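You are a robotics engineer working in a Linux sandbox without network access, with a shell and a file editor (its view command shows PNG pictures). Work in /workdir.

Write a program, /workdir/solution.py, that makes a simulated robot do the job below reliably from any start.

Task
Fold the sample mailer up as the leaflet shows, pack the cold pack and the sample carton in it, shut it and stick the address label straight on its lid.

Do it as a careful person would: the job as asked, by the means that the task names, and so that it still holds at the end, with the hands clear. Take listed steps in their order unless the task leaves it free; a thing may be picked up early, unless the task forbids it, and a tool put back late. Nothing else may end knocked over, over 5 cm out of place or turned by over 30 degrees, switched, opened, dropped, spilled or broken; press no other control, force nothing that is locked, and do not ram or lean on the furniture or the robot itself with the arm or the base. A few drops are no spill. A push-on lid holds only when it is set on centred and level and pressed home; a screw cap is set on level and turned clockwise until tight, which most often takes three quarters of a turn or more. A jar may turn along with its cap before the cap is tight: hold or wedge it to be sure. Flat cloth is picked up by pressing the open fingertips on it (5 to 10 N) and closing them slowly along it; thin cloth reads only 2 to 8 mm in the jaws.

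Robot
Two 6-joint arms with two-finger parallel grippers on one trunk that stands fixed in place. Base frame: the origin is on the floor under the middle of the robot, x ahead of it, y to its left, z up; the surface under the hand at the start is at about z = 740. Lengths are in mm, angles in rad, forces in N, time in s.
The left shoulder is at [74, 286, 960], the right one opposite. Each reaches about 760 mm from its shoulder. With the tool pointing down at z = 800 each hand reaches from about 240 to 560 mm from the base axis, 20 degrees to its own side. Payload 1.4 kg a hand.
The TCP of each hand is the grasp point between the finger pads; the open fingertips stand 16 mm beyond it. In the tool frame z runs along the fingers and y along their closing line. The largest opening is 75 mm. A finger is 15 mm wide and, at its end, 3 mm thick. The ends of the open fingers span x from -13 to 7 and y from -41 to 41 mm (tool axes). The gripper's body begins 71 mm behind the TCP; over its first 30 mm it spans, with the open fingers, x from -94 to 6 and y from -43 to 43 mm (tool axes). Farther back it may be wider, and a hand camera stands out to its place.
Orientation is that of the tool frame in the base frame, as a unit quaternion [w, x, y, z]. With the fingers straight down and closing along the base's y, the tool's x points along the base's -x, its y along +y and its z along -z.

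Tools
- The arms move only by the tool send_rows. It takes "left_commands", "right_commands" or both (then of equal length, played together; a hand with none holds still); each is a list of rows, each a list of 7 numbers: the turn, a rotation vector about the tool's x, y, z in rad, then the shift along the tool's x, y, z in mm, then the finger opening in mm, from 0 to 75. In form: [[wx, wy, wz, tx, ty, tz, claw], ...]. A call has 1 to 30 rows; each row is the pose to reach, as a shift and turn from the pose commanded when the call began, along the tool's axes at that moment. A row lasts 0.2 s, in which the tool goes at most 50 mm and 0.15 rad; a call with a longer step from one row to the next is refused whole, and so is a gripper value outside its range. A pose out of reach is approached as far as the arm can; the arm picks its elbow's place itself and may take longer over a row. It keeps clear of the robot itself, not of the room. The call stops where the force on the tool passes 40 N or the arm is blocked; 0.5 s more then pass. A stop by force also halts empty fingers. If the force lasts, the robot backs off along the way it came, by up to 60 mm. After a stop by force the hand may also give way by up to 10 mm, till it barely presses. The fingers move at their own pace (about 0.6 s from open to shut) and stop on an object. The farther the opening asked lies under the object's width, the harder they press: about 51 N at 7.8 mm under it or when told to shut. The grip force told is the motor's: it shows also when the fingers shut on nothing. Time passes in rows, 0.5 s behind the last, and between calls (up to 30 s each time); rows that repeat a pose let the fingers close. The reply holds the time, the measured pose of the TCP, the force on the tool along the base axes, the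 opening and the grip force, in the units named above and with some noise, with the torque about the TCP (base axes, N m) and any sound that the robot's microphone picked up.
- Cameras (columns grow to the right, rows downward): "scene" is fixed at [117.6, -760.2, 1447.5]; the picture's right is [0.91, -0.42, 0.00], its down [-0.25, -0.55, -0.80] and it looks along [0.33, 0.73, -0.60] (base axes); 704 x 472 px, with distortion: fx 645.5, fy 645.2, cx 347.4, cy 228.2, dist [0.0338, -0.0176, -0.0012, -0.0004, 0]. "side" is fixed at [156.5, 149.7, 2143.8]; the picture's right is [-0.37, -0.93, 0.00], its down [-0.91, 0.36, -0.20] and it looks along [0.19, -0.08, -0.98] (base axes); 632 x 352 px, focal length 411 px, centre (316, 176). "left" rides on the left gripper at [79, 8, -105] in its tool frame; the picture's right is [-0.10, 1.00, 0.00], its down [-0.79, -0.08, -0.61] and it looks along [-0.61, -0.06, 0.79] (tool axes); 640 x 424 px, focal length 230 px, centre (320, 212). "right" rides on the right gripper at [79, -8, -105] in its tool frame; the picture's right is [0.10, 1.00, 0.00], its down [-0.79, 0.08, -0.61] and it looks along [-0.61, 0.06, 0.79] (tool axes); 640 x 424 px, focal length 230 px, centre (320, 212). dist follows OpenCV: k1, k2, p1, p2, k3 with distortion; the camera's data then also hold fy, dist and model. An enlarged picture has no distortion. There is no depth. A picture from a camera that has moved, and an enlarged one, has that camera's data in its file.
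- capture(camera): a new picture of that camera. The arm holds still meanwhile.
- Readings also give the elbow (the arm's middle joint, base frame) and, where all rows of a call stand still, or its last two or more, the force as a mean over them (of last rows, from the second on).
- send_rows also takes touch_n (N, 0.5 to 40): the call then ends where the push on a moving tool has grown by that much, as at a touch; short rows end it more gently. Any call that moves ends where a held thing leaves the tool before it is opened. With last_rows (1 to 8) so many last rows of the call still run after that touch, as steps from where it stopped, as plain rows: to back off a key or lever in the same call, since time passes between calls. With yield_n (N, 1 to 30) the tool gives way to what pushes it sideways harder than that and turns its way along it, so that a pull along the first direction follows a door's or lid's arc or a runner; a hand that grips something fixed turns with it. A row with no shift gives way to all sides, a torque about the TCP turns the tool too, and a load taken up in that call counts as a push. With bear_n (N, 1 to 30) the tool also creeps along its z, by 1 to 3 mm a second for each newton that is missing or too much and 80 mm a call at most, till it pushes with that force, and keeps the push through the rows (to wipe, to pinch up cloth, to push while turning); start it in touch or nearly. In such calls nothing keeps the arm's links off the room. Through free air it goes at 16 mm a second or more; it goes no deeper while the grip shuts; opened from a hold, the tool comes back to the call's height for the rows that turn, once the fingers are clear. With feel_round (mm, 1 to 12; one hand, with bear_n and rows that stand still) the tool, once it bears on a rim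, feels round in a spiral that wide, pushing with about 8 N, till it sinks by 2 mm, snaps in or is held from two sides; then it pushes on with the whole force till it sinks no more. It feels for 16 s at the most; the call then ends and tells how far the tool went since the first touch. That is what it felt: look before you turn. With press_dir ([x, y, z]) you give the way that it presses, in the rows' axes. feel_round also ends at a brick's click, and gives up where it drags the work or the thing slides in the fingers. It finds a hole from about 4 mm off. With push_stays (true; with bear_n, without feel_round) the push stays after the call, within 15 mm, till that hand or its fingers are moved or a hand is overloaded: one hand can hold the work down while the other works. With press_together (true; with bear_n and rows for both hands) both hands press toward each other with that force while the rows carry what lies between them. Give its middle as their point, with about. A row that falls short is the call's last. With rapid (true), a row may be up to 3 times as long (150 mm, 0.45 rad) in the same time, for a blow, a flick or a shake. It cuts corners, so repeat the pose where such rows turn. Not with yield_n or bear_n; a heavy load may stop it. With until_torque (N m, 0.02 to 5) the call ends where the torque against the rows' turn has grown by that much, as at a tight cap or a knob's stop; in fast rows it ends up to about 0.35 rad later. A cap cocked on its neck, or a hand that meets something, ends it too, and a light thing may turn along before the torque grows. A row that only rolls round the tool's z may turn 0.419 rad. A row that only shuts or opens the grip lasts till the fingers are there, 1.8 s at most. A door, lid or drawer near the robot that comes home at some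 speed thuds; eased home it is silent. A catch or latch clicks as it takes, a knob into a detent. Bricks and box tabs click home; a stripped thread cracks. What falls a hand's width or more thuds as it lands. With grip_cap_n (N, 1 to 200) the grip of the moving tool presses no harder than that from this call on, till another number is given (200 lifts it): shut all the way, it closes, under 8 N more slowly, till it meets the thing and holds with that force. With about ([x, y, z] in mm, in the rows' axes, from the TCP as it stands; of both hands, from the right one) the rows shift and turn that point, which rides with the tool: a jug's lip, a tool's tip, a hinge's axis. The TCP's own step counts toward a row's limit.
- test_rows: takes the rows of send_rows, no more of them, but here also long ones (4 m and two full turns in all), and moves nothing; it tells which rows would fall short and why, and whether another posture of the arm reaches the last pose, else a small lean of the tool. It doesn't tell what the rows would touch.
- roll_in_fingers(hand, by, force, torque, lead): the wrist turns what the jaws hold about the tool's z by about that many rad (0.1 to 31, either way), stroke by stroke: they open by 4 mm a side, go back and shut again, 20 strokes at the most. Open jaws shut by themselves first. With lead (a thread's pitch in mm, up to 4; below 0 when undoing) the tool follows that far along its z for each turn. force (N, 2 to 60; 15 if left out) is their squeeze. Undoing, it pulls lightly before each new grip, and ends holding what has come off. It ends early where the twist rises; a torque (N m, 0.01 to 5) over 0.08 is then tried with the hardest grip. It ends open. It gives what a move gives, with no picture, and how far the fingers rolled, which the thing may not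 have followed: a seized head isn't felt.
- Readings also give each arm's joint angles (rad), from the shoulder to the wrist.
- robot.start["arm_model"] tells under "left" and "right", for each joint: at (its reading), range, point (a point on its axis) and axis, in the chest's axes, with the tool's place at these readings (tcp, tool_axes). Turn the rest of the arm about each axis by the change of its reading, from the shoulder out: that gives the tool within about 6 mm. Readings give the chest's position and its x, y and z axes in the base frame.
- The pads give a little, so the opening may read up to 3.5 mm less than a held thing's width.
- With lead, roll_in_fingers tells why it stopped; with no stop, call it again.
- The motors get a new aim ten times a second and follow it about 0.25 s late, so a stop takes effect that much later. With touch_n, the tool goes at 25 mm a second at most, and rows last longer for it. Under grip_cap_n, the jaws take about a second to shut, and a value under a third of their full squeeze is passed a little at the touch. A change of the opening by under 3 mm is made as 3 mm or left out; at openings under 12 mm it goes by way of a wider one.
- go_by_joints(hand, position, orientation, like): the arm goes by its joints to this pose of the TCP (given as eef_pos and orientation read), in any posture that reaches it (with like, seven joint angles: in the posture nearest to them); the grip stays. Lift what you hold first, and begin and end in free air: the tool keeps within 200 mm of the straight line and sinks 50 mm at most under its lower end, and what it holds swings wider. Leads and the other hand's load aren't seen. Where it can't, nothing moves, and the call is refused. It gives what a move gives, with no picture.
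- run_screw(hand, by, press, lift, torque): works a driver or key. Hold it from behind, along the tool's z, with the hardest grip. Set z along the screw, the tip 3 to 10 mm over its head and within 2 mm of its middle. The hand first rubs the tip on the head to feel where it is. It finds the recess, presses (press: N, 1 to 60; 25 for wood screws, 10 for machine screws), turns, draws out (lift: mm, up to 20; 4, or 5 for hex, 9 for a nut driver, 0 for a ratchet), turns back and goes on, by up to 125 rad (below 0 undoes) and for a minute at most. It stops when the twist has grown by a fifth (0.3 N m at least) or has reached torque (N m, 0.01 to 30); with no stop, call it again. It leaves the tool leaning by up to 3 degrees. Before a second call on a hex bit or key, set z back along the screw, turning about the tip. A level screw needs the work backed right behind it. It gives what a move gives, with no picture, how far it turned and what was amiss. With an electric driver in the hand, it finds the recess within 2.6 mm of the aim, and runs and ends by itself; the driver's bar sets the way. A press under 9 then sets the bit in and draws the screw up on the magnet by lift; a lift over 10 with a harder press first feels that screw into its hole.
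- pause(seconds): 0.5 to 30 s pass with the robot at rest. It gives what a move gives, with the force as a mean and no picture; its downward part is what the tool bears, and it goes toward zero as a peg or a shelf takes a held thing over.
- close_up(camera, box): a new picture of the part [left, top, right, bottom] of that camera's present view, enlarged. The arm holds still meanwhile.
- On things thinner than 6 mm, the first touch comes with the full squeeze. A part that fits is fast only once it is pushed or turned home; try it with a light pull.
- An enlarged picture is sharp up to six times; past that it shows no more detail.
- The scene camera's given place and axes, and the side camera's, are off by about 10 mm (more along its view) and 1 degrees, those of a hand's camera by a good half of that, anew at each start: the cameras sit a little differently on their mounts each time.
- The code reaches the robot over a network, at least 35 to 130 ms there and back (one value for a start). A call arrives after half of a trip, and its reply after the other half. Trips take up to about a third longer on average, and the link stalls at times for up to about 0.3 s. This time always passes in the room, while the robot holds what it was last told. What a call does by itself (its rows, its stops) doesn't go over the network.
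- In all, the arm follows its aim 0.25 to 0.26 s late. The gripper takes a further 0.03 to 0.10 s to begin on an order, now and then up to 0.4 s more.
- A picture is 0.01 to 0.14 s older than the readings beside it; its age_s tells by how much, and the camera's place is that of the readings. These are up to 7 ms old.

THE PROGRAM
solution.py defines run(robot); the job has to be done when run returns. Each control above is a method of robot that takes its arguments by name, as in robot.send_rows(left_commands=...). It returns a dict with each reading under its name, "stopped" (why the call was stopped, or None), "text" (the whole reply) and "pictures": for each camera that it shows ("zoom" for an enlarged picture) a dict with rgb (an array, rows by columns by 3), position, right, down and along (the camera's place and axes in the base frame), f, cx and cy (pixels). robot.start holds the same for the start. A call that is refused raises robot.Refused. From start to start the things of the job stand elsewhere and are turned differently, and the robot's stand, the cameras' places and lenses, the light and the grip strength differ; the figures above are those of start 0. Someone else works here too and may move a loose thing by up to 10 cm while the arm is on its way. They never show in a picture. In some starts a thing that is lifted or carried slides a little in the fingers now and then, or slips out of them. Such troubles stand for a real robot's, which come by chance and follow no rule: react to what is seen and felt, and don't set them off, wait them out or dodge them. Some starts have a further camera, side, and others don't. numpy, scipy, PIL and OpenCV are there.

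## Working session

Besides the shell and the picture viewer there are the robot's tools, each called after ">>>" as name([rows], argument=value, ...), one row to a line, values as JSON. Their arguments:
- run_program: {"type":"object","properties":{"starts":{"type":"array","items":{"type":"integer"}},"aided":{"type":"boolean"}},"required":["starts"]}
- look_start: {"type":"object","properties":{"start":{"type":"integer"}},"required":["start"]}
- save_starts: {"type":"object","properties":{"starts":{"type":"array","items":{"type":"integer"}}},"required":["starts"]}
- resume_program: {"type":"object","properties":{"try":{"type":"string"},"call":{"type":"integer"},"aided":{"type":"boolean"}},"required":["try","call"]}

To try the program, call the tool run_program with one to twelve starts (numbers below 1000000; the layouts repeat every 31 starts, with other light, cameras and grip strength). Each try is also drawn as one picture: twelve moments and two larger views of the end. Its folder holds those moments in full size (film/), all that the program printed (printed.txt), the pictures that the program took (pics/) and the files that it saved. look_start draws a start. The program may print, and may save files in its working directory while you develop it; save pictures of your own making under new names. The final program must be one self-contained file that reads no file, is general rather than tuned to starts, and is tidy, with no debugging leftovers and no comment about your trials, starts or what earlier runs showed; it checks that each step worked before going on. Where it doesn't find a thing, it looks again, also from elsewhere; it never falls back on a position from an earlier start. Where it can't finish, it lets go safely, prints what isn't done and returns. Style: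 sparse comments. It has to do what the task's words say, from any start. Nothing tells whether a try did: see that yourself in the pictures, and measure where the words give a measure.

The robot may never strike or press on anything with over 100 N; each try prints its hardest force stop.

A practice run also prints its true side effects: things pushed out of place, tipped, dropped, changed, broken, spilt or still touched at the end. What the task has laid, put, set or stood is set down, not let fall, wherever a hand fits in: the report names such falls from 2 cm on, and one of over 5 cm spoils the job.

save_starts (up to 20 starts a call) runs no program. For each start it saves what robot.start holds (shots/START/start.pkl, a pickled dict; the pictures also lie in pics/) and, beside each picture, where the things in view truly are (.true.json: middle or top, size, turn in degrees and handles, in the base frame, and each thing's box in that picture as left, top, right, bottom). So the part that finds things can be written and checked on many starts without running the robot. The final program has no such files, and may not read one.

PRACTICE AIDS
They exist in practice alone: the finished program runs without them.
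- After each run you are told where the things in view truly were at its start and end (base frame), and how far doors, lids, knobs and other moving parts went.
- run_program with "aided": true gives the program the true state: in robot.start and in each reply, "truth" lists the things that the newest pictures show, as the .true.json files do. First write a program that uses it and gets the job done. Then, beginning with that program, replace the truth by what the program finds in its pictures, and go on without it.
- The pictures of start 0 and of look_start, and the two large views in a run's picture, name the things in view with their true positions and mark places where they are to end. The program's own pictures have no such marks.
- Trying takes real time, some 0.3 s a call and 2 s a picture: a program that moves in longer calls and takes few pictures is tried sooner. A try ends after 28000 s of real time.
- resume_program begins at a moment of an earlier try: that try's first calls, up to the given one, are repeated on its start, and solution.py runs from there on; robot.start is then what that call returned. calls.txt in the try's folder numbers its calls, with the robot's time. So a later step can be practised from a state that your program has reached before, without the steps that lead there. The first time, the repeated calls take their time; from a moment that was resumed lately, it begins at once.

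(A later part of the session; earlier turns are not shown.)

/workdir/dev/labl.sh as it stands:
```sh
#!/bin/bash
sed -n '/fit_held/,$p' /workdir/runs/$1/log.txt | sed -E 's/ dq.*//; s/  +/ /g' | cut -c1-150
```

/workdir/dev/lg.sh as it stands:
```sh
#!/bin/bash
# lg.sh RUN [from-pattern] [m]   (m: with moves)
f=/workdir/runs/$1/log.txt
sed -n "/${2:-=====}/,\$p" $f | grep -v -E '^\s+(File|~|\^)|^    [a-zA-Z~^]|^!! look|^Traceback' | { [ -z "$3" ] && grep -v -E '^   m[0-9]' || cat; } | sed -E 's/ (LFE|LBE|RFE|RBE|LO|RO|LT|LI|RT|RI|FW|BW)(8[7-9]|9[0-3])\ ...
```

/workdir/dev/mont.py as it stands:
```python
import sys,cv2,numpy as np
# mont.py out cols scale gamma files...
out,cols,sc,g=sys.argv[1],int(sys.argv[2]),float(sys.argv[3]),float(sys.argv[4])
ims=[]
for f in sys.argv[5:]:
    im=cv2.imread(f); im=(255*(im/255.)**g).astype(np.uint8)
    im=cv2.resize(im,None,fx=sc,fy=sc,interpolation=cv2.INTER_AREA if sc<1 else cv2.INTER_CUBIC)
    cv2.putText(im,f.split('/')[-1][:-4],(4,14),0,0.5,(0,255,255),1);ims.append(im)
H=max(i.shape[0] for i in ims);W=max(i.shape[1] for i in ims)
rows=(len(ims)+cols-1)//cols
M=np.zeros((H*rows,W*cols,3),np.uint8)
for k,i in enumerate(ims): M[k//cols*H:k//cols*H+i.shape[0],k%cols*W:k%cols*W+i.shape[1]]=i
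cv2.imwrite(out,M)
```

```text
truly, at the start (base frame, mm): sample mailer middle [387.0, 43.0, 741.0], turned -11.0 degrees; cold pack middle [607.0, 479.0, 749.0], turned 46.0 degrees; sample mailer inside top [388.0, 47.0, 743.0], turned -11.0 degrees; sample carton middle [482.0, 431.0, 749.0], turned 103.0 degrees; address label middle [537.0, -177.0, 816.0], turned -89.0 degrees; sample mailer left lid wing middle [323.0, 239.0, 741.0], turned to 0.0 degrees (shut 90.0, open 0.0); sample mailer tuck flap middle [437.0, 303.0, 741.0], turned to -0.0 degrees (shut 90.0, open 0.0); sample mailer front wall middle [371.0, -46.0, 741.0], turned to 0.0 degrees (shut 90.0, open 0.0); label feeder middle [598.0, -176.0, 777.0], turned -89.0 degrees; sample mailer left front ear middle [262.0, -24.0, 741.0], turned to -0.0 degrees (shut 90.0, open 0.0); sample mailer right front ear middle [480.0, -65.0, 741.0], turned to -0.0 degrees (shut 90.0, open 0.0); sample mailer lid middle [421.0, 219.0, 741.0], turned to -0.0 degrees (shut 90.0, open 0.0)
truly, at the end (base frame, mm): sample mailer middle [374.0, 37.0, 741.0], turned -86.0 degrees; cold pack middle [380.0, 0.0, 752.0], turned 4.0 degrees; sample mailer inside top [378.0, 37.0, 743.0], turned -86.0 degrees; sample carton middle [375.0, 66.0, 752.0], turned 4.0 degrees; address label middle [376.0, 18.0, 804.0], turned -85.0 degrees; sample mailer left wall top middle [368.0, 122.0, 805.0], turned to 89.0 degrees (shut 90.0, open 0.0); sample mailer left front ear middle [335.0, 120.0, 772.0], turned to 89.5 degrees (shut 90.0, open 0.0); sample mailer left outer wall middle [368.0, 125.0, 773.0], turned to 89.6 degrees (shut 90.0, open 0.0); sample mailer left inner wall middle [368.0, 118.0, 774.0],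 turned to 90.4 degrees (shut 90.0, open 0.0); sample mailer left lid wing middle [369.0, 109.0, 779.0], turned to 103.2 degrees (shut 90.0, open 0.0); sample mailer left back ear middle [400.0, 124.0, 771.0], turned to 89.5 degrees (shut 90.0, open 0.0)
truly, parts that move: sample mailer left lid wing turns from 90 (shut) to 0 (open) degrees: 0 at the start, 0 to 172 on the way, 103.2 at the end; sample mailer tuck flap turns from 90 (shut) to 0 (open) degrees: -0 at the start, -0 to 136.3 on the way, 88.5 at the end; sample mailer front wall turns from 90 (shut) to 0 (open) degrees: 0 at the start, -0.1 to 90.8 on the way, 89.2 at the end; sample mailer left front ear turns from 90 (shut) to 0 (open) degrees: -0 at the start, -0 to 172 on the way, 89.5 at the end; sample mailer right front ear turns from 90 (shut) to 0 (open) degrees: -0 at the start, -0 to 172 on the way, 89.6 at the end; sample mailer lid turns from 90 (shut) to 0 (open) degrees: -0 at the start, -3.6 to 91.2 on the way, 91.1 at the end; sample mailer left back ear turns from 90 (shut) to 0 (open) degrees: 0 at the start, -32.1 to 172 on the way, 89.5 at the end; sample mailer back wall turns from 90 (shut) to 0 (open) degrees: -0 at the start, -2.2 to 149.3 on the way, 91.2 at the end
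[459] stop in roll_side<roll_sides stopped in row 6 (right hand): the held thing left the tool; the commanded pose is now the measured one
done calls 736 pics 229 1879s

start 47: the program ran to its end; ended at 1369 s after 732 calls; force stops 0; side effects: none; picture: runs/107_start47/film.png
truly, at the start (base frame, mm): sample mailer middle [441.0, 112.0, 741.0], turned -89.0 degrees; cold pack middle [543.0, 429.0, 749.0], turned 109.0 degrees; sample mailer inside top [445.0, 112.0, 743.0], turned -89.0 degrees; sample carton middle [361.0, 412.0, 749.0], turned 177.0 degrees; address label middle [485.0, -301.0, 816.0], turned -54.0 degrees; sample mailer right front ear middle [355.0, -1.0, 741.0], turned to -0.0 degrees (shut 90.0, open 0.0); sample mailer left front ear middle [349.0, 221.0, 741.0], turned to -0.0 degrees (shut 90.0, open 0.0); sample mailer left inner wall middle [437.0, 301.0, 741.0], turned to 0.0 degrees (shut 90.0, open 0.0); sample mailer left wall top middle [437.0, 267.0, 741.0], turned to 0.0 degrees (shut 90.0, open 0.0); sample mailer left outer wall middle [438.0, 232.0, 741.0], turned to -0.0 degrees (shut 90.0, open 0.0); sample mailer front wall middle [351.0, 110.0, 741.0], turned to 0.0 degrees (shut 90.0, open 0.0); sample mailer right outer wall middle [444.0, -8.0, 741.0], turned to -0.0 degrees (shut 90.0, open 0.0); sample mailer right wall top middle [445.0, -43.0, 741.0], turned to 0.0 degrees (shut 90.0, open 0.0); sample mailer right inner wall middle [446.0, -77.0, 741.0], turned to 0.0 degrees (shut 90.0, open 0.0); sample mailer left back ear middle [528.0, 225.0, 741.0], turned to 0.0 degrees (shut 90.0, open 0.0); sample mailer right back ear middle [533.0, 3.0, 741.0], turned to 0.0 degrees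 (shut 90.0, open 0.0)
truly, at the end (base frame, mm): sample mailer middle [386.0, 131.0, 741.0], turned -80.0 degrees; cold pack middle [393.0, 96.0, 752.0], turned -171.0 degrees; sample mailer inside top [390.0, 132.0, 743.0], turned -80.0 degrees; sample carton middle [384.0, 161.0, 752.0], turned -170.0 degrees; address label middle [387.0, 122.0, 804.0], turned -80.0 degrees; sample mailer left wall top middle [370.0, 215.0, 805.0], turned to 89.7 degrees (shut 90.0, open 0.0); sample mailer left front ear middle [338.0, 209.0, 772.0], turned to 89.5 degrees (shut 90.0, open 0.0); sample mailer left outer wall middle [370.0, 218.0, 773.0], turned to 89.6 degrees (shut 90.0, open 0.0); sample mailer left inner wall middle [371.0, 211.0, 774.0], turned to 89.7 degrees (shut 90.0, open 0.0); sample mailer left lid wing middle [374.0, 202.0, 779.0], turned to 103.2 degrees (shut 90.0, open 0.0); sample mailer left back ear middle [402.0, 221.0, 771.0], turned to 89.5 degrees (shut 90.0, open 0.0); sample mailer lid middle [386.0, 131.0, 802.0], turned to 91.5 degrees (shut 90.0, open 0.0); label feeder middle [534.0, -265.0, 777.0], turned -54.0 degrees; sample mailer front wall middle [327.0, 121.0, 773.0], turned to 89.4 degrees (shut 90.0, open 0.0); sample mailer tuck flap middle [330.0, 121.0, 772.0], turned to 88.1 degrees (shut 90.0, open 0.0); sample mailer back wall middle [443.0, 142.0, 773.0], turned to 90.8 degrees (shut 90.0, open 0.0)
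truly, parts that move: sample mailer right front ear turns from 90 (shut) to 0 (open) degrees: -0 at the start, -0 to 172 on the way, 89.5 at the end; sample mailer left front ear turns from 90 (shut) to 0 (open) degrees: -0 at the start, -0 to 172 on the way, 89.5 at the end; sample mailer left inner wall turns from 90 (shut) to 0 (open) degrees: 0 at the start, 0 to 111.3 on the way, 89.7 at the end; sample mailer left wall top turns from 90 (shut) to 0 (open) degrees: 0 at the start, 0 to 91 on the way, 89.7 at the end; sample mailer left outer wall turns from 90 (shut) to 0 (open) degrees: -0 at the start, -7.3 to 90.7 on the way, 89.6 at the end; sample mailer front wall turns from 90 (shut) to 0 (open) degrees: 0 at the start, 0 to 90.5 on the way, 89.4 at the end; sample mailer right outer wall turns from 90 (shut) to 0 (open) degrees: -0 at the start, -0 to 90.5 on the way, 89.6 at the end; sample mailer right wall top turns from 90 (shut) to 0 (open) degrees: 0 at the start, -0.2 to 99.4 on the way, 89.9 at the end
[215] stop in take_front<pull_to_site stopped in row 6 (left hand): the held thing left the tool; the commanded pose is now the measured one
[217] stop in recover<take_front stopped in row 4 (left hand): the held thing left the tool; the commanded pose is now the measured one
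[616] stop in lower_lid<shut_lid stopped in row 3 (left hand): the held thing left the tool; the commanded pose is now the measured one
[620] stop in lower_lid<shut_lid stopped in row 7 (left hand): the held thing left the tool; the commanded pose is now the measured one
done calls 732 pics 249 1962s

start 34: the program ran to its end; ended at 1414 s after 753 calls; force stops 0; side effects: none; picture: runs/107_start34/film.png
truly, at the start (base frame, mm): sample mailer middle [540.0, -55.0, 741.0], turned 63.0 degrees; cold pack middle [505.0, 376.0, 749.0], turned 177.0 degrees; sample mailer inside top [537.0, -53.0, 743.0], turned 63.0 degrees; sample carton middle [487.0, 210.0, 749.0], turned 154.0 degrees; address label middle [432.0, -361.0, 816.0], turned -118.0 degrees; sample mailer left lid wing middle [334.0, -64.0, 741.0], turned to 0.0 degrees (shut 90.0, open 0.0); sample mailer right lid wing middle [424.0, 115.0, 741.0], turned to 0.0 degrees (shut 90.0, open 0.0); sample mailer left back ear middle [411.0, -115.0, 741.0], turned to 0.0 degrees (shut 90.0, open 0.0); sample mailer tuck flap middle [304.0, 63.0, 741.0], turned to -0.0 degrees (shut 90.0, open 0.0); sample mailer lid middle [380.0, 25.0, 741.0], turned to -0.0 degrees (shut 90.0, open 0.0); sample mailer right back ear middle [510.0, 84.0, 741.0], turned to 0.0 degrees (shut 90.0, open 0.0); sample mailer back wall middle [459.0, -15.0, 741.0], turned to -0.0 degrees (shut 90.0, open 0.0); sample mailer left wall top middle [471.0, -194.0, 741.0], turned to 0.0 degrees (shut 90.0, open 0.0); sample mailer left inner wall middle [456.0, -224.0, 741.0], turned to 0.0 degrees (shut 90.0, open 0.0); sample mailer left outer wall middle [487.0, -162.0, 741.0], turned to -0.0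 degrees (shut 90.0, open 0.0); sample mailer right outer wall middle [594.0, 52.0, 741.0], turned to -0.0 degrees (shut 90.0, open 0.0)
truly, at the end (base frame, mm): sample mailer middle [389.0, 86.0, 741.0], turned -77.0 degrees; cold pack middle [398.0, 50.0, 752.0], turned -168.0 degrees; sample mailer inside top [393.0, 87.0, 743.0], turned -77.0 degrees; sample carton middle [390.0, 116.0, 752.0], turned -166.0 degrees; address label middle [396.0, 68.0, 804.0], turned -77.0 degrees; label feeder middle [485.0, -390.0, 777.0], turned -118.0 degrees; sample mailer left wall top middle [369.0, 168.0, 805.0], turned to 89.0 degrees (shut 90.0, open 0.0); sample mailer left front ear middle [337.0, 161.0, 772.0], turned to 89.5 degrees (shut 90.0, open 0.0); sample mailer left outer wall middle [368.0, 172.0, 773.0], turned to 89.6 degrees (shut 90.0, open 0.0); sample mailer left inner wall middle [370.0, 165.0, 774.0], turned to 90.4 degrees (shut 90.0, open 0.0); sample mailer left back ear middle [400.0, 176.0, 771.0], turned to 89.5 degrees (shut 90.0, open 0.0); sample mailer left lid wing middle [373.0, 155.0, 779.0], turned to 103.2 degrees (shut 90.0, open 0.0); sample mailer lid middle [389.0, 86.0, 802.0], turned to 91.3 degrees (shut 90.0, open 0.0); sample mailer front wall middle [331.0, 72.0, 773.0], turned to 89.4 degrees (shut 90.0, open 0.0); sample mailer tuck flap middle [334.0, 72.0, 772.0], turned to 88.3 degrees (shut 90.0, open 0.0)
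truly, parts that move: sample mailer left lid wing turns from 90 (shut) to 0 (open) degrees: 0 at the start, 0 to 172 on the way, 103.2 at the end; sample mailer right lid wing turns from 90 (shut) to 0 (open) degrees: 0 at the start, -3.8 to 150.7 on the way, 89.1 at the end; sample mailer left back ear turns from 90 (shut) to 0 (open) degrees: 0 at the start, -37 to 172 on the way, 89.5 at the end; sample mailer tuck flap turns from 90 (shut) to 0 (open) degrees: -0 at the start, -0 to 136.6 on the way, 88.3 at the end; sample mailer lid turns from 90 (shut) to 0 (open) degrees: -0 at the start, -2.5 to 91.4 on the way, 91.3 at the end; sample mailer right back ear turns from 90 (shut) to 0 (open) degrees: 0 at the start, -39.3 to 172 on the way, 89.5 at the end; sample mailer back wall turns from 90 (shut) to 0 (open) degrees: -0 at the start, -1.4 to 150.7 on the way, 91 at the end; sample mailer left wall top turns from 90 (shut) to 0 (open) degrees: 0 at the start, 0 to 92.5 on the way, 89 at the end

done calls 753 pics 239 1919s

start 40: the program ran to its end; ended at 1442 s after 771 calls; force stops 0; side effects: none; picture: runs/107_start40/film.png
truly, at the start (base frame, mm): sample mailer middle [426.0, 170.0, 741.0], turned 2.0 degrees; cold pack middle [593.0, 321.0, 749.0], turned 45.0 degrees; sample mailer inside top [426.0, 174.0, 743.0], turned 2.0 degrees; sample carton middle [473.0, 583.0, 749.0], turned 51.0 degrees; address label middle [582.0, -142.0, 816.0], turned -130.0 degrees; sample mailer left front ear middle [319.0, 76.0, 741.0], turned to -0.0 degrees (shut 90.0, open 0.0); sample mailer left lid wing middle [318.0, 346.0, 741.0], turned to 0.0 degrees (shut 90.0, open 0.0); sample mailer left wall top middle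 [271.0, 164.0, 741.0], turned to -0.0 degrees (shut 90.0, open 0.0); sample mailer front wall middle [430.0, 80.0, 741.0], turned to 0.0 degrees (shut 90.0, open 0.0); sample mailer left inner wall middle [237.0, 162.0, 741.0], turned to -0.0 degrees (shut 90.0, open 0.0); sample mailer left outer wall middle [306.0, 165.0, 741.0], turned to -0.0 degrees (shut 90.0, open 0.0); sample mailer lid middle [419.0, 349.0, 741.0], turned to -0.0 degrees (shut 90.0, open 0.0); sample mailer left back ear middle [311.0, 254.0, 741.0], turned to 0.0 degrees (shut 90.0, open 0.0); sample mailer tuck flap middle [415.0, 434.0, 741.0], turned to -0.0 degrees (shut 90.0, open 0.0); sample mailer back wall middle [422.0, 261.0, 741.0], turned to -0.0 degrees (shut 90.0, open 0.0); sample mailer right lid wing middle [519.0, 354.0, 741.0], turned to 0.0 degrees (shut 90.0, open 0.0)
truly, at the end (base frame, mm): sample mailer middle [426.0, 59.0, 741.0], turned -100.0 degrees; cold pack middle [420.0, 20.0, 752.0], turned -11.0 degrees; sample mailer inside top [430.0, 59.0, 743.0], turned -100.0 degrees; sample carton middle [431.0, 90.0, 752.0], turned -11.0 degrees; address label middle [423.0, 32.0, 804.0], turned -96.0 degrees; sample mailer left front ear middle [408.0, 149.0, 772.0], turned to 89.5 degrees (shut 90.0, open 0.0); sample mailer left wall top middle [440.0, 143.0, 805.0], turned to 89.2 degrees (shut 90.0, open 0.0); sample mailer left outer wall middle [441.0, 147.0, 773.0], turned to 89.6 degrees (shut 90.0, open 0.0); sample mailer left inner wall middle [440.0, 139.0, 774.0], turned to 90.2 degrees (shut 90.0, open 0.0); sample mailer left lid wing middle [439.0, 130.0, 779.0], turned to 103.0 degrees (shut 90.0, open 0.0); sample mailer left back ear middle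 [472.0, 138.0, 771.0], turned to 89.5 degrees (shut 90.0, open 0.0)
truly, parts that move: sample mailer left front ear turns from 90 (shut) to 0 (open) degrees: -0 at the start, -0 to 172 on the way, 89.5 at the end; sample mailer left lid wing turns from 90 (shut) to 0 (open) degrees: 0 at the start, 0 to 172 on the way, 103 at the end; sample mailer left wall top turns from 90 (shut) to 0 (open) degrees: -0 at the start, -0 to 98 on the way, 89.2 at the end; sample mailer front wall turns from 90 (shut) to 0 (open) degrees: 0 at the start, -0.1 to 91.2 on the way, 89.5 at the end; sample mailer left inner wall turns from 90 (shut) to 0 (open) degrees: -0 at the start, -0 to 111.7 on the way, 90.2 at the end; sample mailer left outer wall turns from 90 (shut) to 0 (open) degrees: -0 at the start, -7.4 to 90.6 on the way, 89.6 at the end; sample mailer lid turns from 90 (shut) to 0 (open) degrees: -0 at the start, -4.2 to 91.5 on the way, 91.4 at the end; sample mailer left back ear turns from 90 (shut) to 0 (open) degrees: 0 at the start, -27.8 to 172 on the way, 89.5 at the end

done calls 771 pics 246 1958s
```

```bash
cd /workdir; for d in runs/107_*; do r=$(basename $d); L=$(dev/lg.sh $r "===== 9" m 2>/dev/null| sed -E 's/ dq.*//'); p=$(echo "$L" | grep -m1 "> peel_label" | cut -d' ' -f4-); pin=$(echo "$L" | grep -m1 -E "press_label.*F \[.* -9\]" | cut -d' ' -f4-); fh=$(echo "$L" | grep -m1 fit_held | cut -d' ' -f4-); y=$(echo "$L" | sed -n '/fit_held/,/lookout/p' | grep "^ label" | sed -E 's/.*\] +([-0-9.]+) tilt.*/\1/' | paste -sd' '); echo "$r | $p | $pin | $fh | $y"; done; dev/lg.sh 107_start40 "===== 9" m | sed -E 's/ dq.*//' | head -60;  dev/labl.sh 107_start56 | head -24
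```

```text
107_start34 | right 150 -90 12 | l [-15 0 71] lag [1 2 5] F [0 0 -9] g20 | (1.5 7.7 -0.8) true (2.6 8.3 -1.2) tilt 27 | -0.4 -1.4 -0.4 -0.4 -0.4 -0.4
107_start36 | right 150 -90 3 | l [-15 0 72] lag [1 3 7] F [0 0 -9] g20 | (-0.8 2.2 1.1) true (-0.4 2.0 0.9) tilt 34 | -0.0 -1.0 1.0 1.0 1.0 1.0
107_start40 | left 120 -90 3 | r [10 16 71] lag [1 2 5] F [0 0 -9] g0 | (-3.4 1.4 0.6) true (-1.9 -1.0 2.9) tilt 26 | 0.1 4.1 3.1 3.1 3.1 4.1
107_start45 | right 135 -90 6 | l [-15 0 72] lag [3 3 6] F [0 0 -9] g20 | (1.0 2.5 0.8) true (0.9 2.7 0.2) tilt 32 | -1.1 -2.1 -0.1 -0.1 -0.1 -0.1
107_start47 | left 25 90 3 | r [-45 0 72] lag [-2 1 7] F [0 0 -9] g20 | (3.9 1.1 -0.6) true (2.7 0.5 -0.2) tilt 33 | 0.6 0.6 -0.4 -0.4 -0.4 -0.4
107_start48 | right 110 -90 3 | l [-10 16 71] lag [1 -1 3] F [0 0 -9] g0 | (2.9 1.7 0.2) true (7.4 1.4 -0.7) tilt 24 | -0.6 0.4 5.4 5.4 2.4 2.4
107_start50 | left 25 90 6 | r [-45 0 72] lag [1 2 7] F [0 0 -9] g20 | (-1.2 -2.7 0.0) true (-3.6 -1.4 1.1) tilt 32 | 1.1 2.1 1.1 1.1 0.1 0.1
107_start54 | left 25 90 3 | r [-45 0 72] lag [1 3 7] F [0 0 -9] g20 | (-1.7 5.4 0.1) true (-3.6 6.4 0.9) tilt 33 | 0.5 0.5 -1.5 -1.5 -1.5 -1.5
107_start55 | right 155 -90 9 | l [-16 0 69] lag [4 5 6] F [0 0 -9] g20 | (-3.4 0.3 0.3) true (-0.4 0.1 -0.7) tilt 23 | -0.3 -1.3 -0.3 -0.3 -0.3 -0.3
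107_start56 | left 25 90 3 | r [-45 0 72] lag [3 1 7] F [0 0 -9] g20 | (2.0 0.3 0.5) true (0.3 0.9 0.6) tilt 32 | 0.4 0.4 -1.6 -1.6 -2.6 -2.6
107_start58 | right 155 -90 6 | l [-16 0 69] lag [3 2 5] F [0 0 -9] g20 | (-2.3 1.9 0.3) true (-2.6 0.0 1.1) tilt 22 | 0.7 -0.3 0.7 0.7 0.7 0.7
107_start61 | right 150 -90 9 | l [-15 0 71] lag [1 2 6] F [0 0 -9] g20 | (-1.1 2.2 -0.3) true (-0.3 2.0 -1.2) tilt 27 | -1.0 -2.0 0.0 0.0 0.0 0.0
===== 9 sticking the label on
> stick_label 675
 m676 find l [-414 -100 200] lag [0 -1 1] F [0 0 0] g60
 m677 find r [-246 114 186] lag [2 -6 -2] F [0 0 0] g60
 sight 678 find address label (568 -143 50.8) true (571 -140 -129.8) z816 tilt 0
> turn_mailer 678
 m679 turn_mailer l [-62 -82 90] lag [-1 -2 0] F [0 0 0] g0
 look 683 lies_still share 0.75 moved (0.4 0.0 0.1) err (0.4 -0.0 -0.1) | LID91 TK88 LW103
 m684 turn_mailer l [-62 -82 35] lag [1 2 -1] F [0 0 0] g0
 m685 turn_mailer l [-62 -82 90] lag [-2 -6 0] F [0 0 0] g0
 m686 lookout l [-91 -32 215] lag [0 3 3] F [0 0 0] g60
 m687 lookout r [-101 -7 215] lag [0 1 0] F [0 0 0] g60
 look 691 turn_mailer share 0.81 moved (-5.4 3.0 2.5) err (0.2 -0.2 -0.1) | LID91 LW103 RW89
 gaps 60.5 59.8
 m692 find l [-372 -251 200] lag [-2 1 0] F [0 0 0] g60
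 m693 find r [-206 130 186] lag [1 1 -1] F [0 0 0] g60
 sight 694 find address label (570 -142 50.9) true (571 -140 -129.8) z816 tilt 0
> turn_mailer 694
 gaps 60.5 59.8
> peel_label 694 left 120 -90 3
 m695 peel_label r [-554 -90 200] lag [-1 3 0] F [0 0 0] g60
 m697 peel_label l [200 128 78] lag [3 2 12] F [0 0 0] g30
 m698 peel_label l [200 128 78] lag [0 -1 -3] F [0 0 0] g30
 m701 settle 3 [-0.8 -0. -3.2] [-0.2 -1.2 5.6]
 m702 peel_label l [200 160 76] lag [-1 -2 -5] F [0 0 0] g30
 m705 settle 3 [-2.2 1.1 -4.8] [0.7 0.1 1.3]
 m706 peel_label l [200 160 76] lag [-2 0 -4] F [0 0 0] g0
 label 707 [171.4 190.4 79. ] -29.9 tilt 6
 m708 peel_label l [200 145 122] lag [0 -1 4] F [0 0 0] g0
 label 709 [169.9 175.9 114. ] -29.9 tilt 11
 gaps 0.0 59.8
 m710 bring_label l [53 -9 111] lag [-1 -1 4] F [0 0 0] g0
 look 713 lies_still le sc si share 0.84 moved (-0.6 0.0 0.0) err (-0.3 -0.4 0.1) | LID91 TK89 LW103 RW89
 m714 lookout r [-101 -7 215] lag [-3 0 -1] F [0 0 0] g60
 fit_held 715 (-3.4 1.4 0.6) true (-1.9 -1.0 2.9) tilt 26
 m716 lay_label l [56 -11 97] lag [2 0 2] F [0 0 0] g0
 m719 settle 3 [-0.1 -1.6 2.3] [0.4 -0.6 1.6]
 m720 lay_label l [56 -11 80] lag [-4 -2 -1] F [0 0 0] g0
 label 721 [20.8 3.2 77. ] 0.1 tilt 24
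 m722 press_label r [10 16 106] lag [-1 -1 -4] F [0 0 0] g0
 m723 press_label r [10 16 80] lag [0 -1 0] F [0 0 0] g0
 m723 settle 0 [-1.3 -0.2 -0.5] [-1.3 -0.2 -0.5]
 m724 press_label r [10 16 71] lag [1 2 5] F [0 0 -9] g0
 label 725 [22. 2.4 76. ] 4.1 tilt 25
 m726 lay_label l [56 -12 77] lag [1 1 1] F [0 0 0] g12
 label 727 [25.1 1.9 74. ] 3.1 tilt 22
 m728 lay_label r [10 16 67] lag [5 2 7] F [0 0 -9] g0
 label 729 [25.1 1.9 74. ] 3.1 tilt 22
 m730 lay_label l [90 -25 92] lag [1 -1 2] F [0 0 0] g12
 label 731 [24.1 1.7 76. ] 3.1 tilt 24
 m732 lay_label r [10 16 97] lag [0 -2 0] F [0 0 0] g0
 label 733 [27.1 2.2 64. ] 4.1 tilt 2
 m734 lay_label r [-554 -90 200] lag [0 2 -2] F [0 0 0] g0
 m735 lay_label l [-372 -251 200] lag [0 1 -2] F [0 0 0] g12
 m736 lookout r [-101 -7 215] lag [-1 5 0] F [0 0 0] g60
 look 740 label_on_lid share 0.84 moved (-0.3 -0.1 -0.1) err (0.1 -0.5 -0.0) | LID91 TK88 RW89
 sight 741 label_on_lid address label (410 31 -96.5) true (411 33 -95.8) z804 tilt 2
 m742 press_label r [-30 6 103] lag [2 1 1] F [0 0 0] g0
 m743 press_label r [-30 6 77] lag [0 -1 -1] F [0 0 0] g0
 m743 settle 0 [-0.7 -0.1 -1.1] [-0.7 -0.1 -1.1]
 fit_held 688 (2.0 0.3 0.5) true (0.3 0.9 0.6) tilt 32
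 m689 lay_label l [-12 -17 116] lag [-2 -2 -3] F [0 0 0] g0
 m690 settle 1 [-2.5 1.5 -2.5] [ 0.8 0.3 -0.2]
 m691 lay_label l [-12 -17 99] lag [0 3 0] F [0 0 0] g0
 label 692 [16.9 -3.1 83. ] 0.4 tilt 25
 m693 press_label r [-45 0 107] lag [1 0 2] F [0 0 0] g20
 m694 press_label r [-45 0 81] lag [ 0 -1 -1] F [0 0 0] g20
 m694 settle 0 [-1.4 0.1 -0.6] [-1.4 0.1 -0.6]
 m695 press_label r [-45 0 72] lag [3 1 7] F [ 0 0 -9] g20
 label 696 [16.9 -3.1 83. ] 0.4 tilt 35
 m697 lay_label l [-17 -17 76] lag [-1 -1 0] F [0 0 0] g12
 label 698 [13.1 -1.3 72. ] -1.6 tilt 32
 m699 lay_label r [-45 0 68] lag [4 0 4] F [ 0 0 -9] g20
 label 700 [13.1 -1.3 72. ] -1.6 tilt 32
 m701 lay_label l [-52 -26 91] lag [ 0 -1 -1] F [0 0 0] g12
 label 702 [11.2 -0.9 64. ] -2.6 tilt 2
 m703 lay_label r [-45 0 98] lag [ 0 -4 -3] F [0 0 0] g20
 label 704 [11.2 -0.9 64. ] -2.6 tilt 2
 m706 lay_label r [-536 -268 200] lag [ 1 -1 -2] F [0 0 0] g20
 m707 lay_label l [-385 -80 200] lag [-2 0 -1] F [0 0 0] g12
 m708 lookout r [-101 -7 215] lag [-3 -2 -1] F [0 0 0] g59
 look 712 label_on_lid le ri sc si share 0.82 moved (-1.3 -0.7 0.0) err (-1.2 -0.1 -0.2) | FW89 BW91 LID91 TK88 LT90 RFE90 RBE90 RO90 RT89 RI90 RW89 |
 sight 713 label_on_lid address label (387 95 -81.5) true (387 98 -81.0) z804 tilt 2
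 m714 press_label r [-15 3 103] lag [ 1 -1 -1] F [0 0 0] g0
```

```bash
cd /workdir; python dev/mont.py tmp/m1.png 6 0.46 1 $(ls runs/107_start40/l[0-9]*.jpg | tail -6) $(ls runs/107_start56/l[0-9]*.jpg | tail -6) $(ls runs/107_start54/l[0-9]*.jpg | tail -6)
```

```text
(no output)
```

View /workdir/tmp/m1.png

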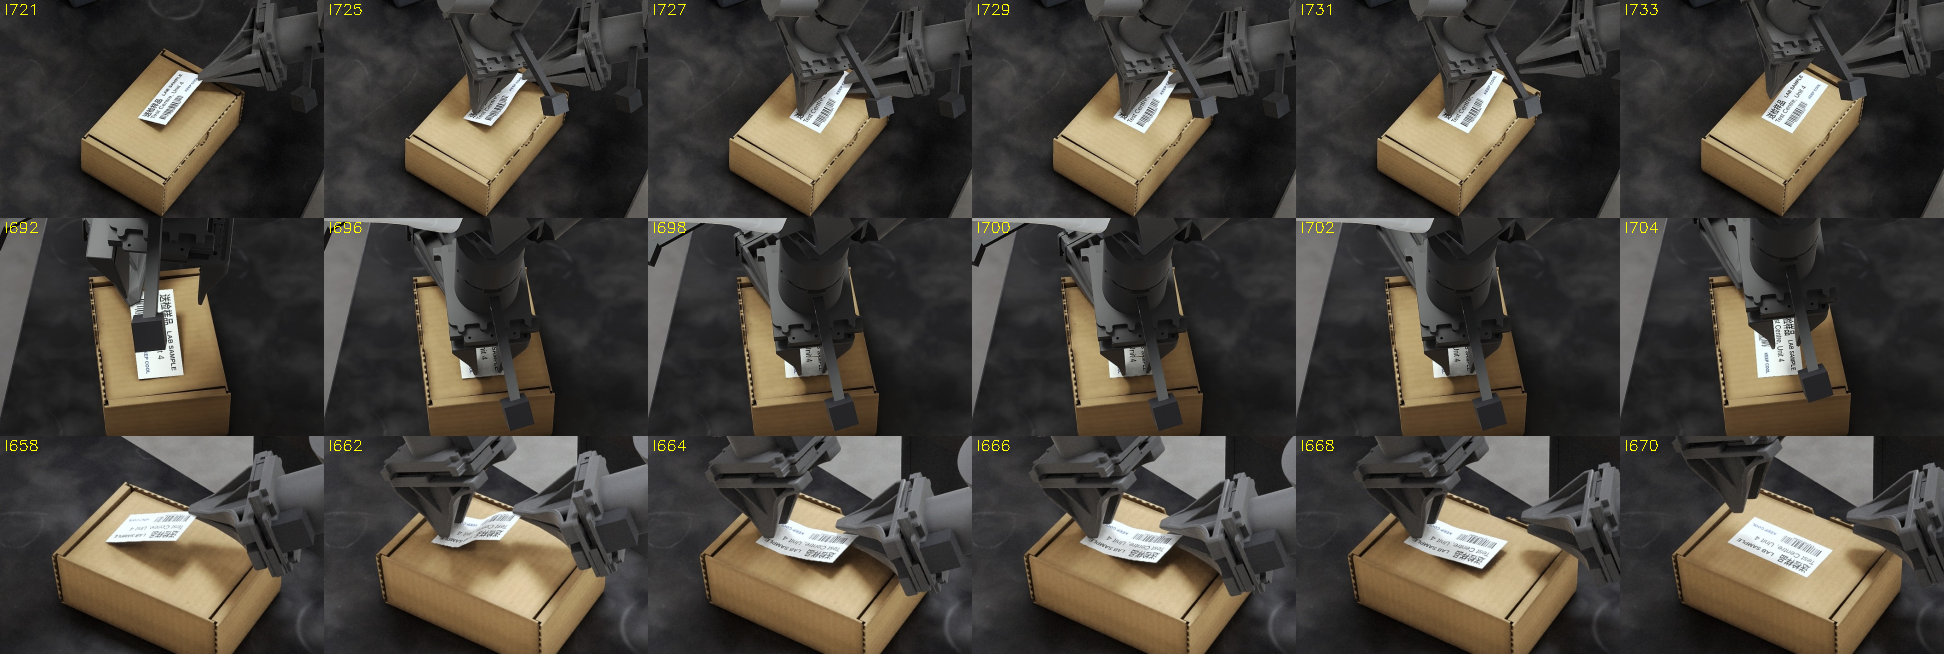

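```bash
cd /workdir; wc -l src/*.py; cat src/l_label.py
```

```text
   218 src/a_geom.py
   211 src/b_arm.py
   269 src/c_vis.py
   109 src/d_cal.py
    72 src/e_box.py
   162 src/e_fit.py
   140 src/f_room.py
    89 src/f_way.py
   292 src/g_bench.py
   261 src/h_setup.py
   387 src/i_fold.py
   133 src/j_pack.py
   133 src/k_shut.py
   261 src/l_label.py
    43 src/m_run.py
  2780 total


# ---------------------------------------------------------------- the label

LABEL_PLACE = shift(15, 0, 65.5)
# Edges of the label, by the heading toward them, with the slopes at which it can be set down on each.
EDGES = {90: (24, 30), 0: (15, 20, 25), 180: (15, 20, 25)}


def label_grip(heading, roll, slope=0):
    """The hand's pose in the frame of the label: at the middle of its free edge or, from the side, at a corner."""
    c = np.cos(np.radians(heading))
    corner = (14 * c - 45 * np.sign(c), -10 - 9 * c * c if c * roll > 0 else -13, 0)
    return tool(corner if abs(c) > 0.4 else (0, -10, 0), heading, 90 - slope, roll)


def edge_middle(edge, inset=0):
    return rz(edge)[:, 0] * (45 - inset, 22 - inset, 0)


def tilted_label(edge, slope, height=0):
    """The label's pose in the mailer's frame, with this edge over its place on the lid."""
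    return raised(LABEL_PLACE, height) @ about(edge_middle(edge), rot(np.radians(slope) * np.cross(UP, rz(edge)[:, 0])))


def bedded(edge, slope, grip):
    """The hand's pose, a little open, once it has let the label down as far as the lower finger goes."""
    T = tilted_label(edge, slope) @ shift(0, 0, 6) @ grip
    low = tilted_label(edge, 5) @ grip
    return shift(*(low - tilted_label(edge, slope) @ grip)[:2, 3], LABEL_PLACE[2, 3] + 1 - tf(T, hull(12)[:24])[:, 2].min()) @ T


def drawn_out(low, pin, length=36, height=15):
    """Where the hand gets as it draws straight away from the pin."""
    return shift(*length * unit((low[:3, 3] - pin) * (1, 1, 0)) + height * UP) @ low


def comfort(easy):
    return min(0.5, easy, 3 * easy - 0.4) + 0.1 * easy


def takings(b):
    """The best ways to take the label, with the fingers as level as they can be: rating, hand, heading, roll, slope."""
    solids, options = [TABLETOP] + b.room.solids() + mailer_solids(b.M, b.angles), []
    for hand in HANDS:
        for roll, headings in ((90, range(25, 181, 5)), (-90, range(-5, 156, 5))):
            for heading in headings:
                poses = {slope: b.things[LABEL] @ label_grip(heading, roll, slope) for slope in range(3, 34, 3)}
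                rating, slope = best((comfort(ease(hand, [T, backed(T, 30)], solids, hull(30, 80))) - slope / 32, slope)
                                     for slope, T in poses.items())
                options.append((rating, hand, heading, roll, slope))
    return sorted(options, reverse=True)[:30]


def presses(point, edge, claw):
    """Ways to set the fingertips down on a point of the lid, side by side along an edge of the label: merit, pose, opening."""
    return [(-abs(tilt) / 300, tool(point, edge + flip, tilt) @ shift(-tilt / 6, 0, 0), claw)
            for tilt in (0, 12, -12, 24, -24, 36) for flip in (0, 180)]


def pins(edge, slope):
    """Ways to pin the label by the edge that it stands on."""
    places = [tf(tilted_label(edge, slope), edge_middle(edge, 12) + (x, 0, 0)) for x in ((0, 28, -28) if edge == 90 else (0,))]
    return presses(places[0], edge, 44 if edge == 90 else 20) + [
        (-0.1 - tilt / 400, tool(place, heading, tilt, roll) @ shift(-6, 0, 0), 0)
        for tilt in (20, 40) for roll in (0, 60, -60) for place in places for heading in range(0, 360, 30)]


def easiest(hand, M, options, solids):
    """The best of such ways with the mailer at M: rating, pose, opening."""
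    found = -9, None, 0
    for merit, T, claw in options:
        if 1 + merit > found[0]:
            found = best([found, (merit + ease(hand, [M @ T, raised(M @ T, 40)], solids, hull(claw, 40)), M @ T, claw)])
    return found


def laying_room(arm, M, grip, edge, slope):
    """Boxes round the arm as it sets the label down and as it has drawn out."""
    out = drawn_out(bedded(edge, slope, grip), tf(LABEL_PLACE, edge_middle(edge, 12)))
    return [box for T in (tilted_label(edge, slope) @ grip, out) for box in arm.solids(arm.solve(M @ T), 12)]


def plan_label(b, M, ways):
    """How easily the label goes to the lid at M; the way to take it, the edge to set down and the slope for that."""
    solids, options, found = [TABLETOP] + b.room.solids() + mailer_solids(M, b.angles), [], (-99,)
    for taking, hand, heading, roll, slope in ways:
        grip = label_grip(heading, roll)
        for edge in (edge for edge in EDGES if abs(edge - heading) < 65):
            for tilt in EDGES[edge]:
                above, low = M @ tilted_label(edge, tilt, 25) @ grip, M @ bedded(edge, tilt, grip)
                easy = min(ease(hand, [above, low], solids, hull(12, 80)), distances(tf(low, hull(12, 24)), solids) / 3)
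                merit = -tilt / 200 - 0.1 * (edge == 90) - 0.4 * (tilt > 25)
                options.append((taking + comfort(easy) + merit, (hand, heading, roll, slope), edge, tilt))
    for rating, (hand, heading, roll, slope), edge, tilt in sorted(options, reverse=True)[:40]:
        if rating + comfort(0.6) > found[0]:
            beside = laying_room(b.rig.arms[hand], M, label_grip(heading, roll), edge, tilt)
            pinning = easiest(other(hand), M, pins(edge, tilt), solids + beside)[0]
            found = best([found, (rating + comfort(min(0.6, pinning - 0.2)), (hand, heading, roll, slope), edge, tilt)])
    return found


def pushed_on(M, hand, length):
    """Where the shut mailer gets when the hand pushes its own end of the front wall on by this length."""
    return M @ shift(0, length, 0) @ about((-62 * SIDE[hand], -60, 0), rz(-0.3 * length * SIDE[hand]))


def turn_mailer(b, ways):
    """Turns the shut mailer toward the hand that is to lay the label, if that makes it easier; tells whether it has."""
    options = [(plan_label(b, b.M, ways)[0] + 0.15, None, 0)]
    for hand in HANDS:
        for pushes in ((30,), (60,), (60, 30), (60, 60)):
            M = functools.reduce(lambda M, length: pushed_on(M, hand, length), pushes, b.M)
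            if distances(mailer_points(M, b.angles), b.room.solids()) > 25:
                options.append((plan_label(b, M, ways)[0] - sum(pushes) / 600, hand, pushes[0]))
    _, hand, length = best(options)
    if hand:
        start = tool((-62, -82, 35), 0, 35)
        b.approach(hand, 0, raised(start, 55), to(start, 10))
        b.do(hand, [to(shift(0, 18 + length, 0) @ start, 5, (0, 1, 0), hold=1), to(start, 12), to(raised(start, 55), 20)])
        b.M = pushed_on(b.M, hand, length)
        b.look(HANDS)
    return hand is not None


def peel_label(b, hand, heading, roll, slope):
    T = b.things[LABEL] @ label_grip(heading, roll, slope)
    b.travel(other(hand), park(other(hand)))
    b.travel(hand, backed(T, 32), 30)
    for goal in (backed(T, 32), T):
        b.rig.follow(hand, [to(goal, 6, hold=1)], free=True)
        if apart(b.rig.tip(hand), goal)[0] > 12:
            b.rig.follow(hand, [to(raised(backed(T, 40), 30), 12)])
            b.look(HANDS)
            raise Miss(f"something is in the {hand} hand's way")
        b.rig.settle(hand, 1.5)
    b.rig.follow(hand, [to(claw=14, hold=2), to(claw=0, hold=5)])
    b.rig.follow(hand, [to(raised(T, 10), 2), to(raised(backed(T, 15), 45), 6)])


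def drooping(grip, sag):
    """Points round the label as it hangs on both sides of the fingers; sag is that of an 80 mm length."""
    x, y = edge_points([rectangle(-45, 45, -22, 22)], 5)[0].T
    out = x - grip[0, 3]
    free = 45 - grip[0, 3] * np.sign(out)
    slope = sag * out * (6 * free ** 2 - 4 * free * abs(out) + out ** 2) / (3 * 80 ** 4)
    return np.c_[x - 0.57 * slope ** 2 * out, y, -slope * out]


def fit_held(view, tip, grip):
    """The hand's pose in the frame of the label that it holds, from the label's outline; None where that does not show."""
    T = tip @ inv(grip)
    scale = apart(T, view.pose)[0] / view.focal[0]
    disc = cv2.getStructuringElement(cv2.MORPH_ELLIPSE, (2 * int(5 / scale) + 1,) * 2)
    mask = cv2.morphologyEx(view.mask("white").astype(np.uint8), cv2.MORPH_CLOSE, disc)
    field = scale * (cv2.distanceTransform(1 - mask, cv2.DIST_L2, 5) - cv2.distanceTransform(mask, cv2.DIST_L2, 5))

    def misses(v):
        return sample(field, view.project(tf(T @ flat(*v[:3], 0), drooping(grip, v[3]))))

    v, firmness = vec(0, 0, 0, 9), np.diag([0.05, 0.05, 0.1, 0.01])
    for reach in np.repeat((20, 10, 5, 2, 1), 4):
        r = misses(v)
        J = np.stack([misses(v + e) - misses(v - e) for e in np.eye(4) / 2], 1)
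        w = 1 / (1 + (r / reach) ** 2) ** 2
        v -= np.linalg.solve(J.T @ (J * w[:, None]) + firmness, J.T @ (w * r) + firmness @ (v - (0, 0, 0, 9)))
    return inv(flat(*v[:3], 0)) @ grip if np.mean(abs(misses(v)) < 1) > 0.6 else None


def bring_label(b, hand, grip, above):
    """Carries the label to this pose over the lid; gives the grip as the other hand's camera shows it, else None."""
    for _ in range(3):
        if b.carry(hand, b.M @ above @ grip, tf(inv(grip), corners_of(LABEL)), 0) and b.lies_still():
            break
        b.rig.follow(hand, [to(raised(b.rig.arms[hand].goal, 30), 12)], free=True)
        b.look([other(hand)])
    for headings in ((15, 0, 30, 45), (-30, -15, -45)):
        b.lookout(other(hand), headings)
        view = b.rig.zoom(other(hand), tf(b.rig.tip(hand) @ inv(grip), 1.9 * corners_of(LABEL)))
        seen = view and fit_held(view, b.rig.tip(hand), grip)
        if seen is not None:
            return seen
    return None


def press_label(b, hand, options, beside=()):
    """Sets the fingertips down on the label in the easiest of these ways; tells whether they bear on it."""
    rating, T, claw = easiest(hand, b.M, options, [*b.solids(hand), *beside])
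    if rating < -0.4:
        return False
    b.travel(hand, raised(T, 35), claw)
    b.rig.follow(hand, [to(raised(T, 9), 8, hold=1)], free=True)
    b.rig.settle(hand, 2)
    return b.rig.follow(hand, [to(T, 2), to(force=-5 * UP, hold=1), to(force=-9 * UP, hold=2)])


def lay_label(b, hand, grip, edge, tilt):
    """Sets the label down on its edge, where the other hand pins it while the fingers let it down and draw out."""
    touching, helper = tilted_label(edge, tilt), other(hand)
    b.rig.follow(hand, [to(b.M @ raised(touching, 17) @ grip, 4, hold=1)], free=True)
    b.rig.settle(hand, 1.5)
    b.rig.follow(hand, [to(b.M @ touching @ grip, 2, hold=1)])
    options, beside = pins(edge, tilt), laying_room(b.rig.arms[hand], b.M, grip, edge, tilt)
    while not press_label(b, helper, options, beside):
        b.rig.follow(helper, [to(raised(b.rig.tip(helper), 30), 12)])
        options = [option for option in options if option[2] == 0 and apart(b.M @ option[1], b.rig.tip(helper))[1] > 0.5]
        if easiest(helper, b.M, options, b.solids(helper))[0] < 0:
            raise Trouble("the label cannot be pinned down")
    low = b.M @ bedded(edge, tilt, grip)
    b.rig.follow(hand, [to(b.M @ touching @ shift(0, 0, 6) @ grip, 3, claw=12, hold=3), to(low, 2, hold=1)])
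    b.rig.follow(helper, [to(raised(b.rig.arms[helper].goal, -4), 2, -9 * UP, hold=2)])
    pin = b.rig.tip(helper)[:3, 3]
    b.rig.follow(hand, [to(drawn_out(low, pin, 30, 0), 2, hold=1), to(drawn_out(low, pin), 8)])
    b.lift_off(helper)
    for leaving in (helper, hand):
        b.travel(leaving, park(leaving))


def label_on_lid(b, hands):
    """The label's pose in the mailer's frame if it lies on the lid, else None."""
    b.look(hands)
    for hand in hands:
        for headings in ((15, 0, 30, 45), (-30, -15, -45)):
            b.lookout(hand, headings)
            seen = sight_near(b, hand, LABEL, b.M @ LABEL_PLACE)
            if seen is not None:
                return flat(*(inv(b.M) @ seen)[:2, 3], wrap(yaw_of(inv(b.M) @ seen), 180), LABEL_PLACE[2, 3])
    return None


def rub_label(b, hand, place):
    for y, claw in ((0, 0), (0, 36), (-12, 68), (12, 68)):
        press_label(b, hand, presses(tf(place, (0, y, 0.5)), 90, claw))
        b.lift_off(hand)


@insisting("the label did not come onto the lid")
def stick_label(b):
    for last in (False, False, True):
        find(b, LABEL)
        ways = takings(b)
        if last or not turn_mailer(b, ways):
            break
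    _, (hand, heading, roll, slope), edge, tilt = plan_label(b, b.M, ways)
    peel_label(b, hand, heading, roll, slope)
    grip = label_grip(heading, roll)
    for first in (True, False, False):
        seen = bring_label(b, hand, grip, tilted_label(edge, tilt, 32))
        if seen is None and not first:
            break
        grip = grip if seen is None else seen
        lay_label(b, hand, grip, edge, tilt)
        place = label_on_lid(b, [other(hand)])
        if place is not None:
            break
    b.travel(hand, park(hand))
    rub_label(b, other(hand), LABEL_PLACE if place is None else place)
    place = label_on_lid(b, HANDS)
    if place is not None and abs(yaw_of(place)) > 6:
        raise Trouble("the label does not lie straight on the lid")
    return place is not None
```

```bash
cd /workdir; cat src/m_run.py; cat dev/build.py; diff -r src tmp/src_107 && echo same
```

```text
# ---------------------------------------------------------------- the job

STEPS = [
    ("finding the things", survey_room),
    ("choosing where to work", choose_sites),
    ("laying the blank out", place_blank),
    ("raising the front and back walls", raise_walls),
    ("folding the ears in", fold_ears),
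    ("rolling the side walls in", roll_sides),
    ("packing", pack_goods),
    ("folding the lid's flaps", fold_flaps),
    ("shutting the lid", shut_lid),
    ("sticking the label on", stick_label),
]


def withdraw(b):
    """Lets go of what the hands hold and takes them clear."""
    if b.rig.arms["left"].claw == 0 and b.gap("left") > 40:
        put_down(b)
    for hand in HANDS:
        if b.rig.arms[hand].force.any() or b.pinches(hand):
            b.let_go(hand, 40, 60)
    with contextlib.suppress(Trouble):
        b.travel("right", park("right"), 75)
    for hand in HANDS:
        b.travel(hand, park(hand), 75)


def run(robot):
    b, todo = Bench(robot), list(STEPS)
    try:
        while todo:
            todo[0][1](b)
            todo.pop(0)
    except (Trouble, robot.Refused) as trouble:
        print(f"Stopped: {trouble}. Not done: {'; '.join(name for name, _ in todo)}.")
    try:
        withdraw(b)
    except (Trouble, robot.Refused) as trouble:
        print(f"The hands are not parked: {trouble}.")
import sys,glob,base64,zlib
# build.py                      -> the plain program
# build.py dev [flags] [ck.pkl] [extra.py] -> with the development overlay
s=''.join(open(f).read() for f in sorted(glob.glob('/workdir/src/?_*.py')))
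if len(sys.argv)>1:
    a=sys.argv[2:];ck=[x for x in a if x.endswith('.pkl')];ex=[x for x in a if x.endswith('.py')]
    s=s.replace("if step(*args):","if logged(step, args):")
    s=s.replace("agreed = misfit <","print('misfit %.2f sights'%misfit,len(self.sights));agreed = misfit <")
    s+='\nFLAGS=%r\n'%dict((x+'=1').split('=')[:2] for x in a if x not in ck+ex)
    s+='STATE=%r\n'%(base64.b64encode(zlib.compress(open(ck[0],'rb').read())).decode() if ck else None)
    s+=open('/workdir/dev/harness.py').read()+''.join(open(x).read() for x in ex)
compile(s,'solution.py','exec');open('/workdir/solution.py','w').write(s)
same
```

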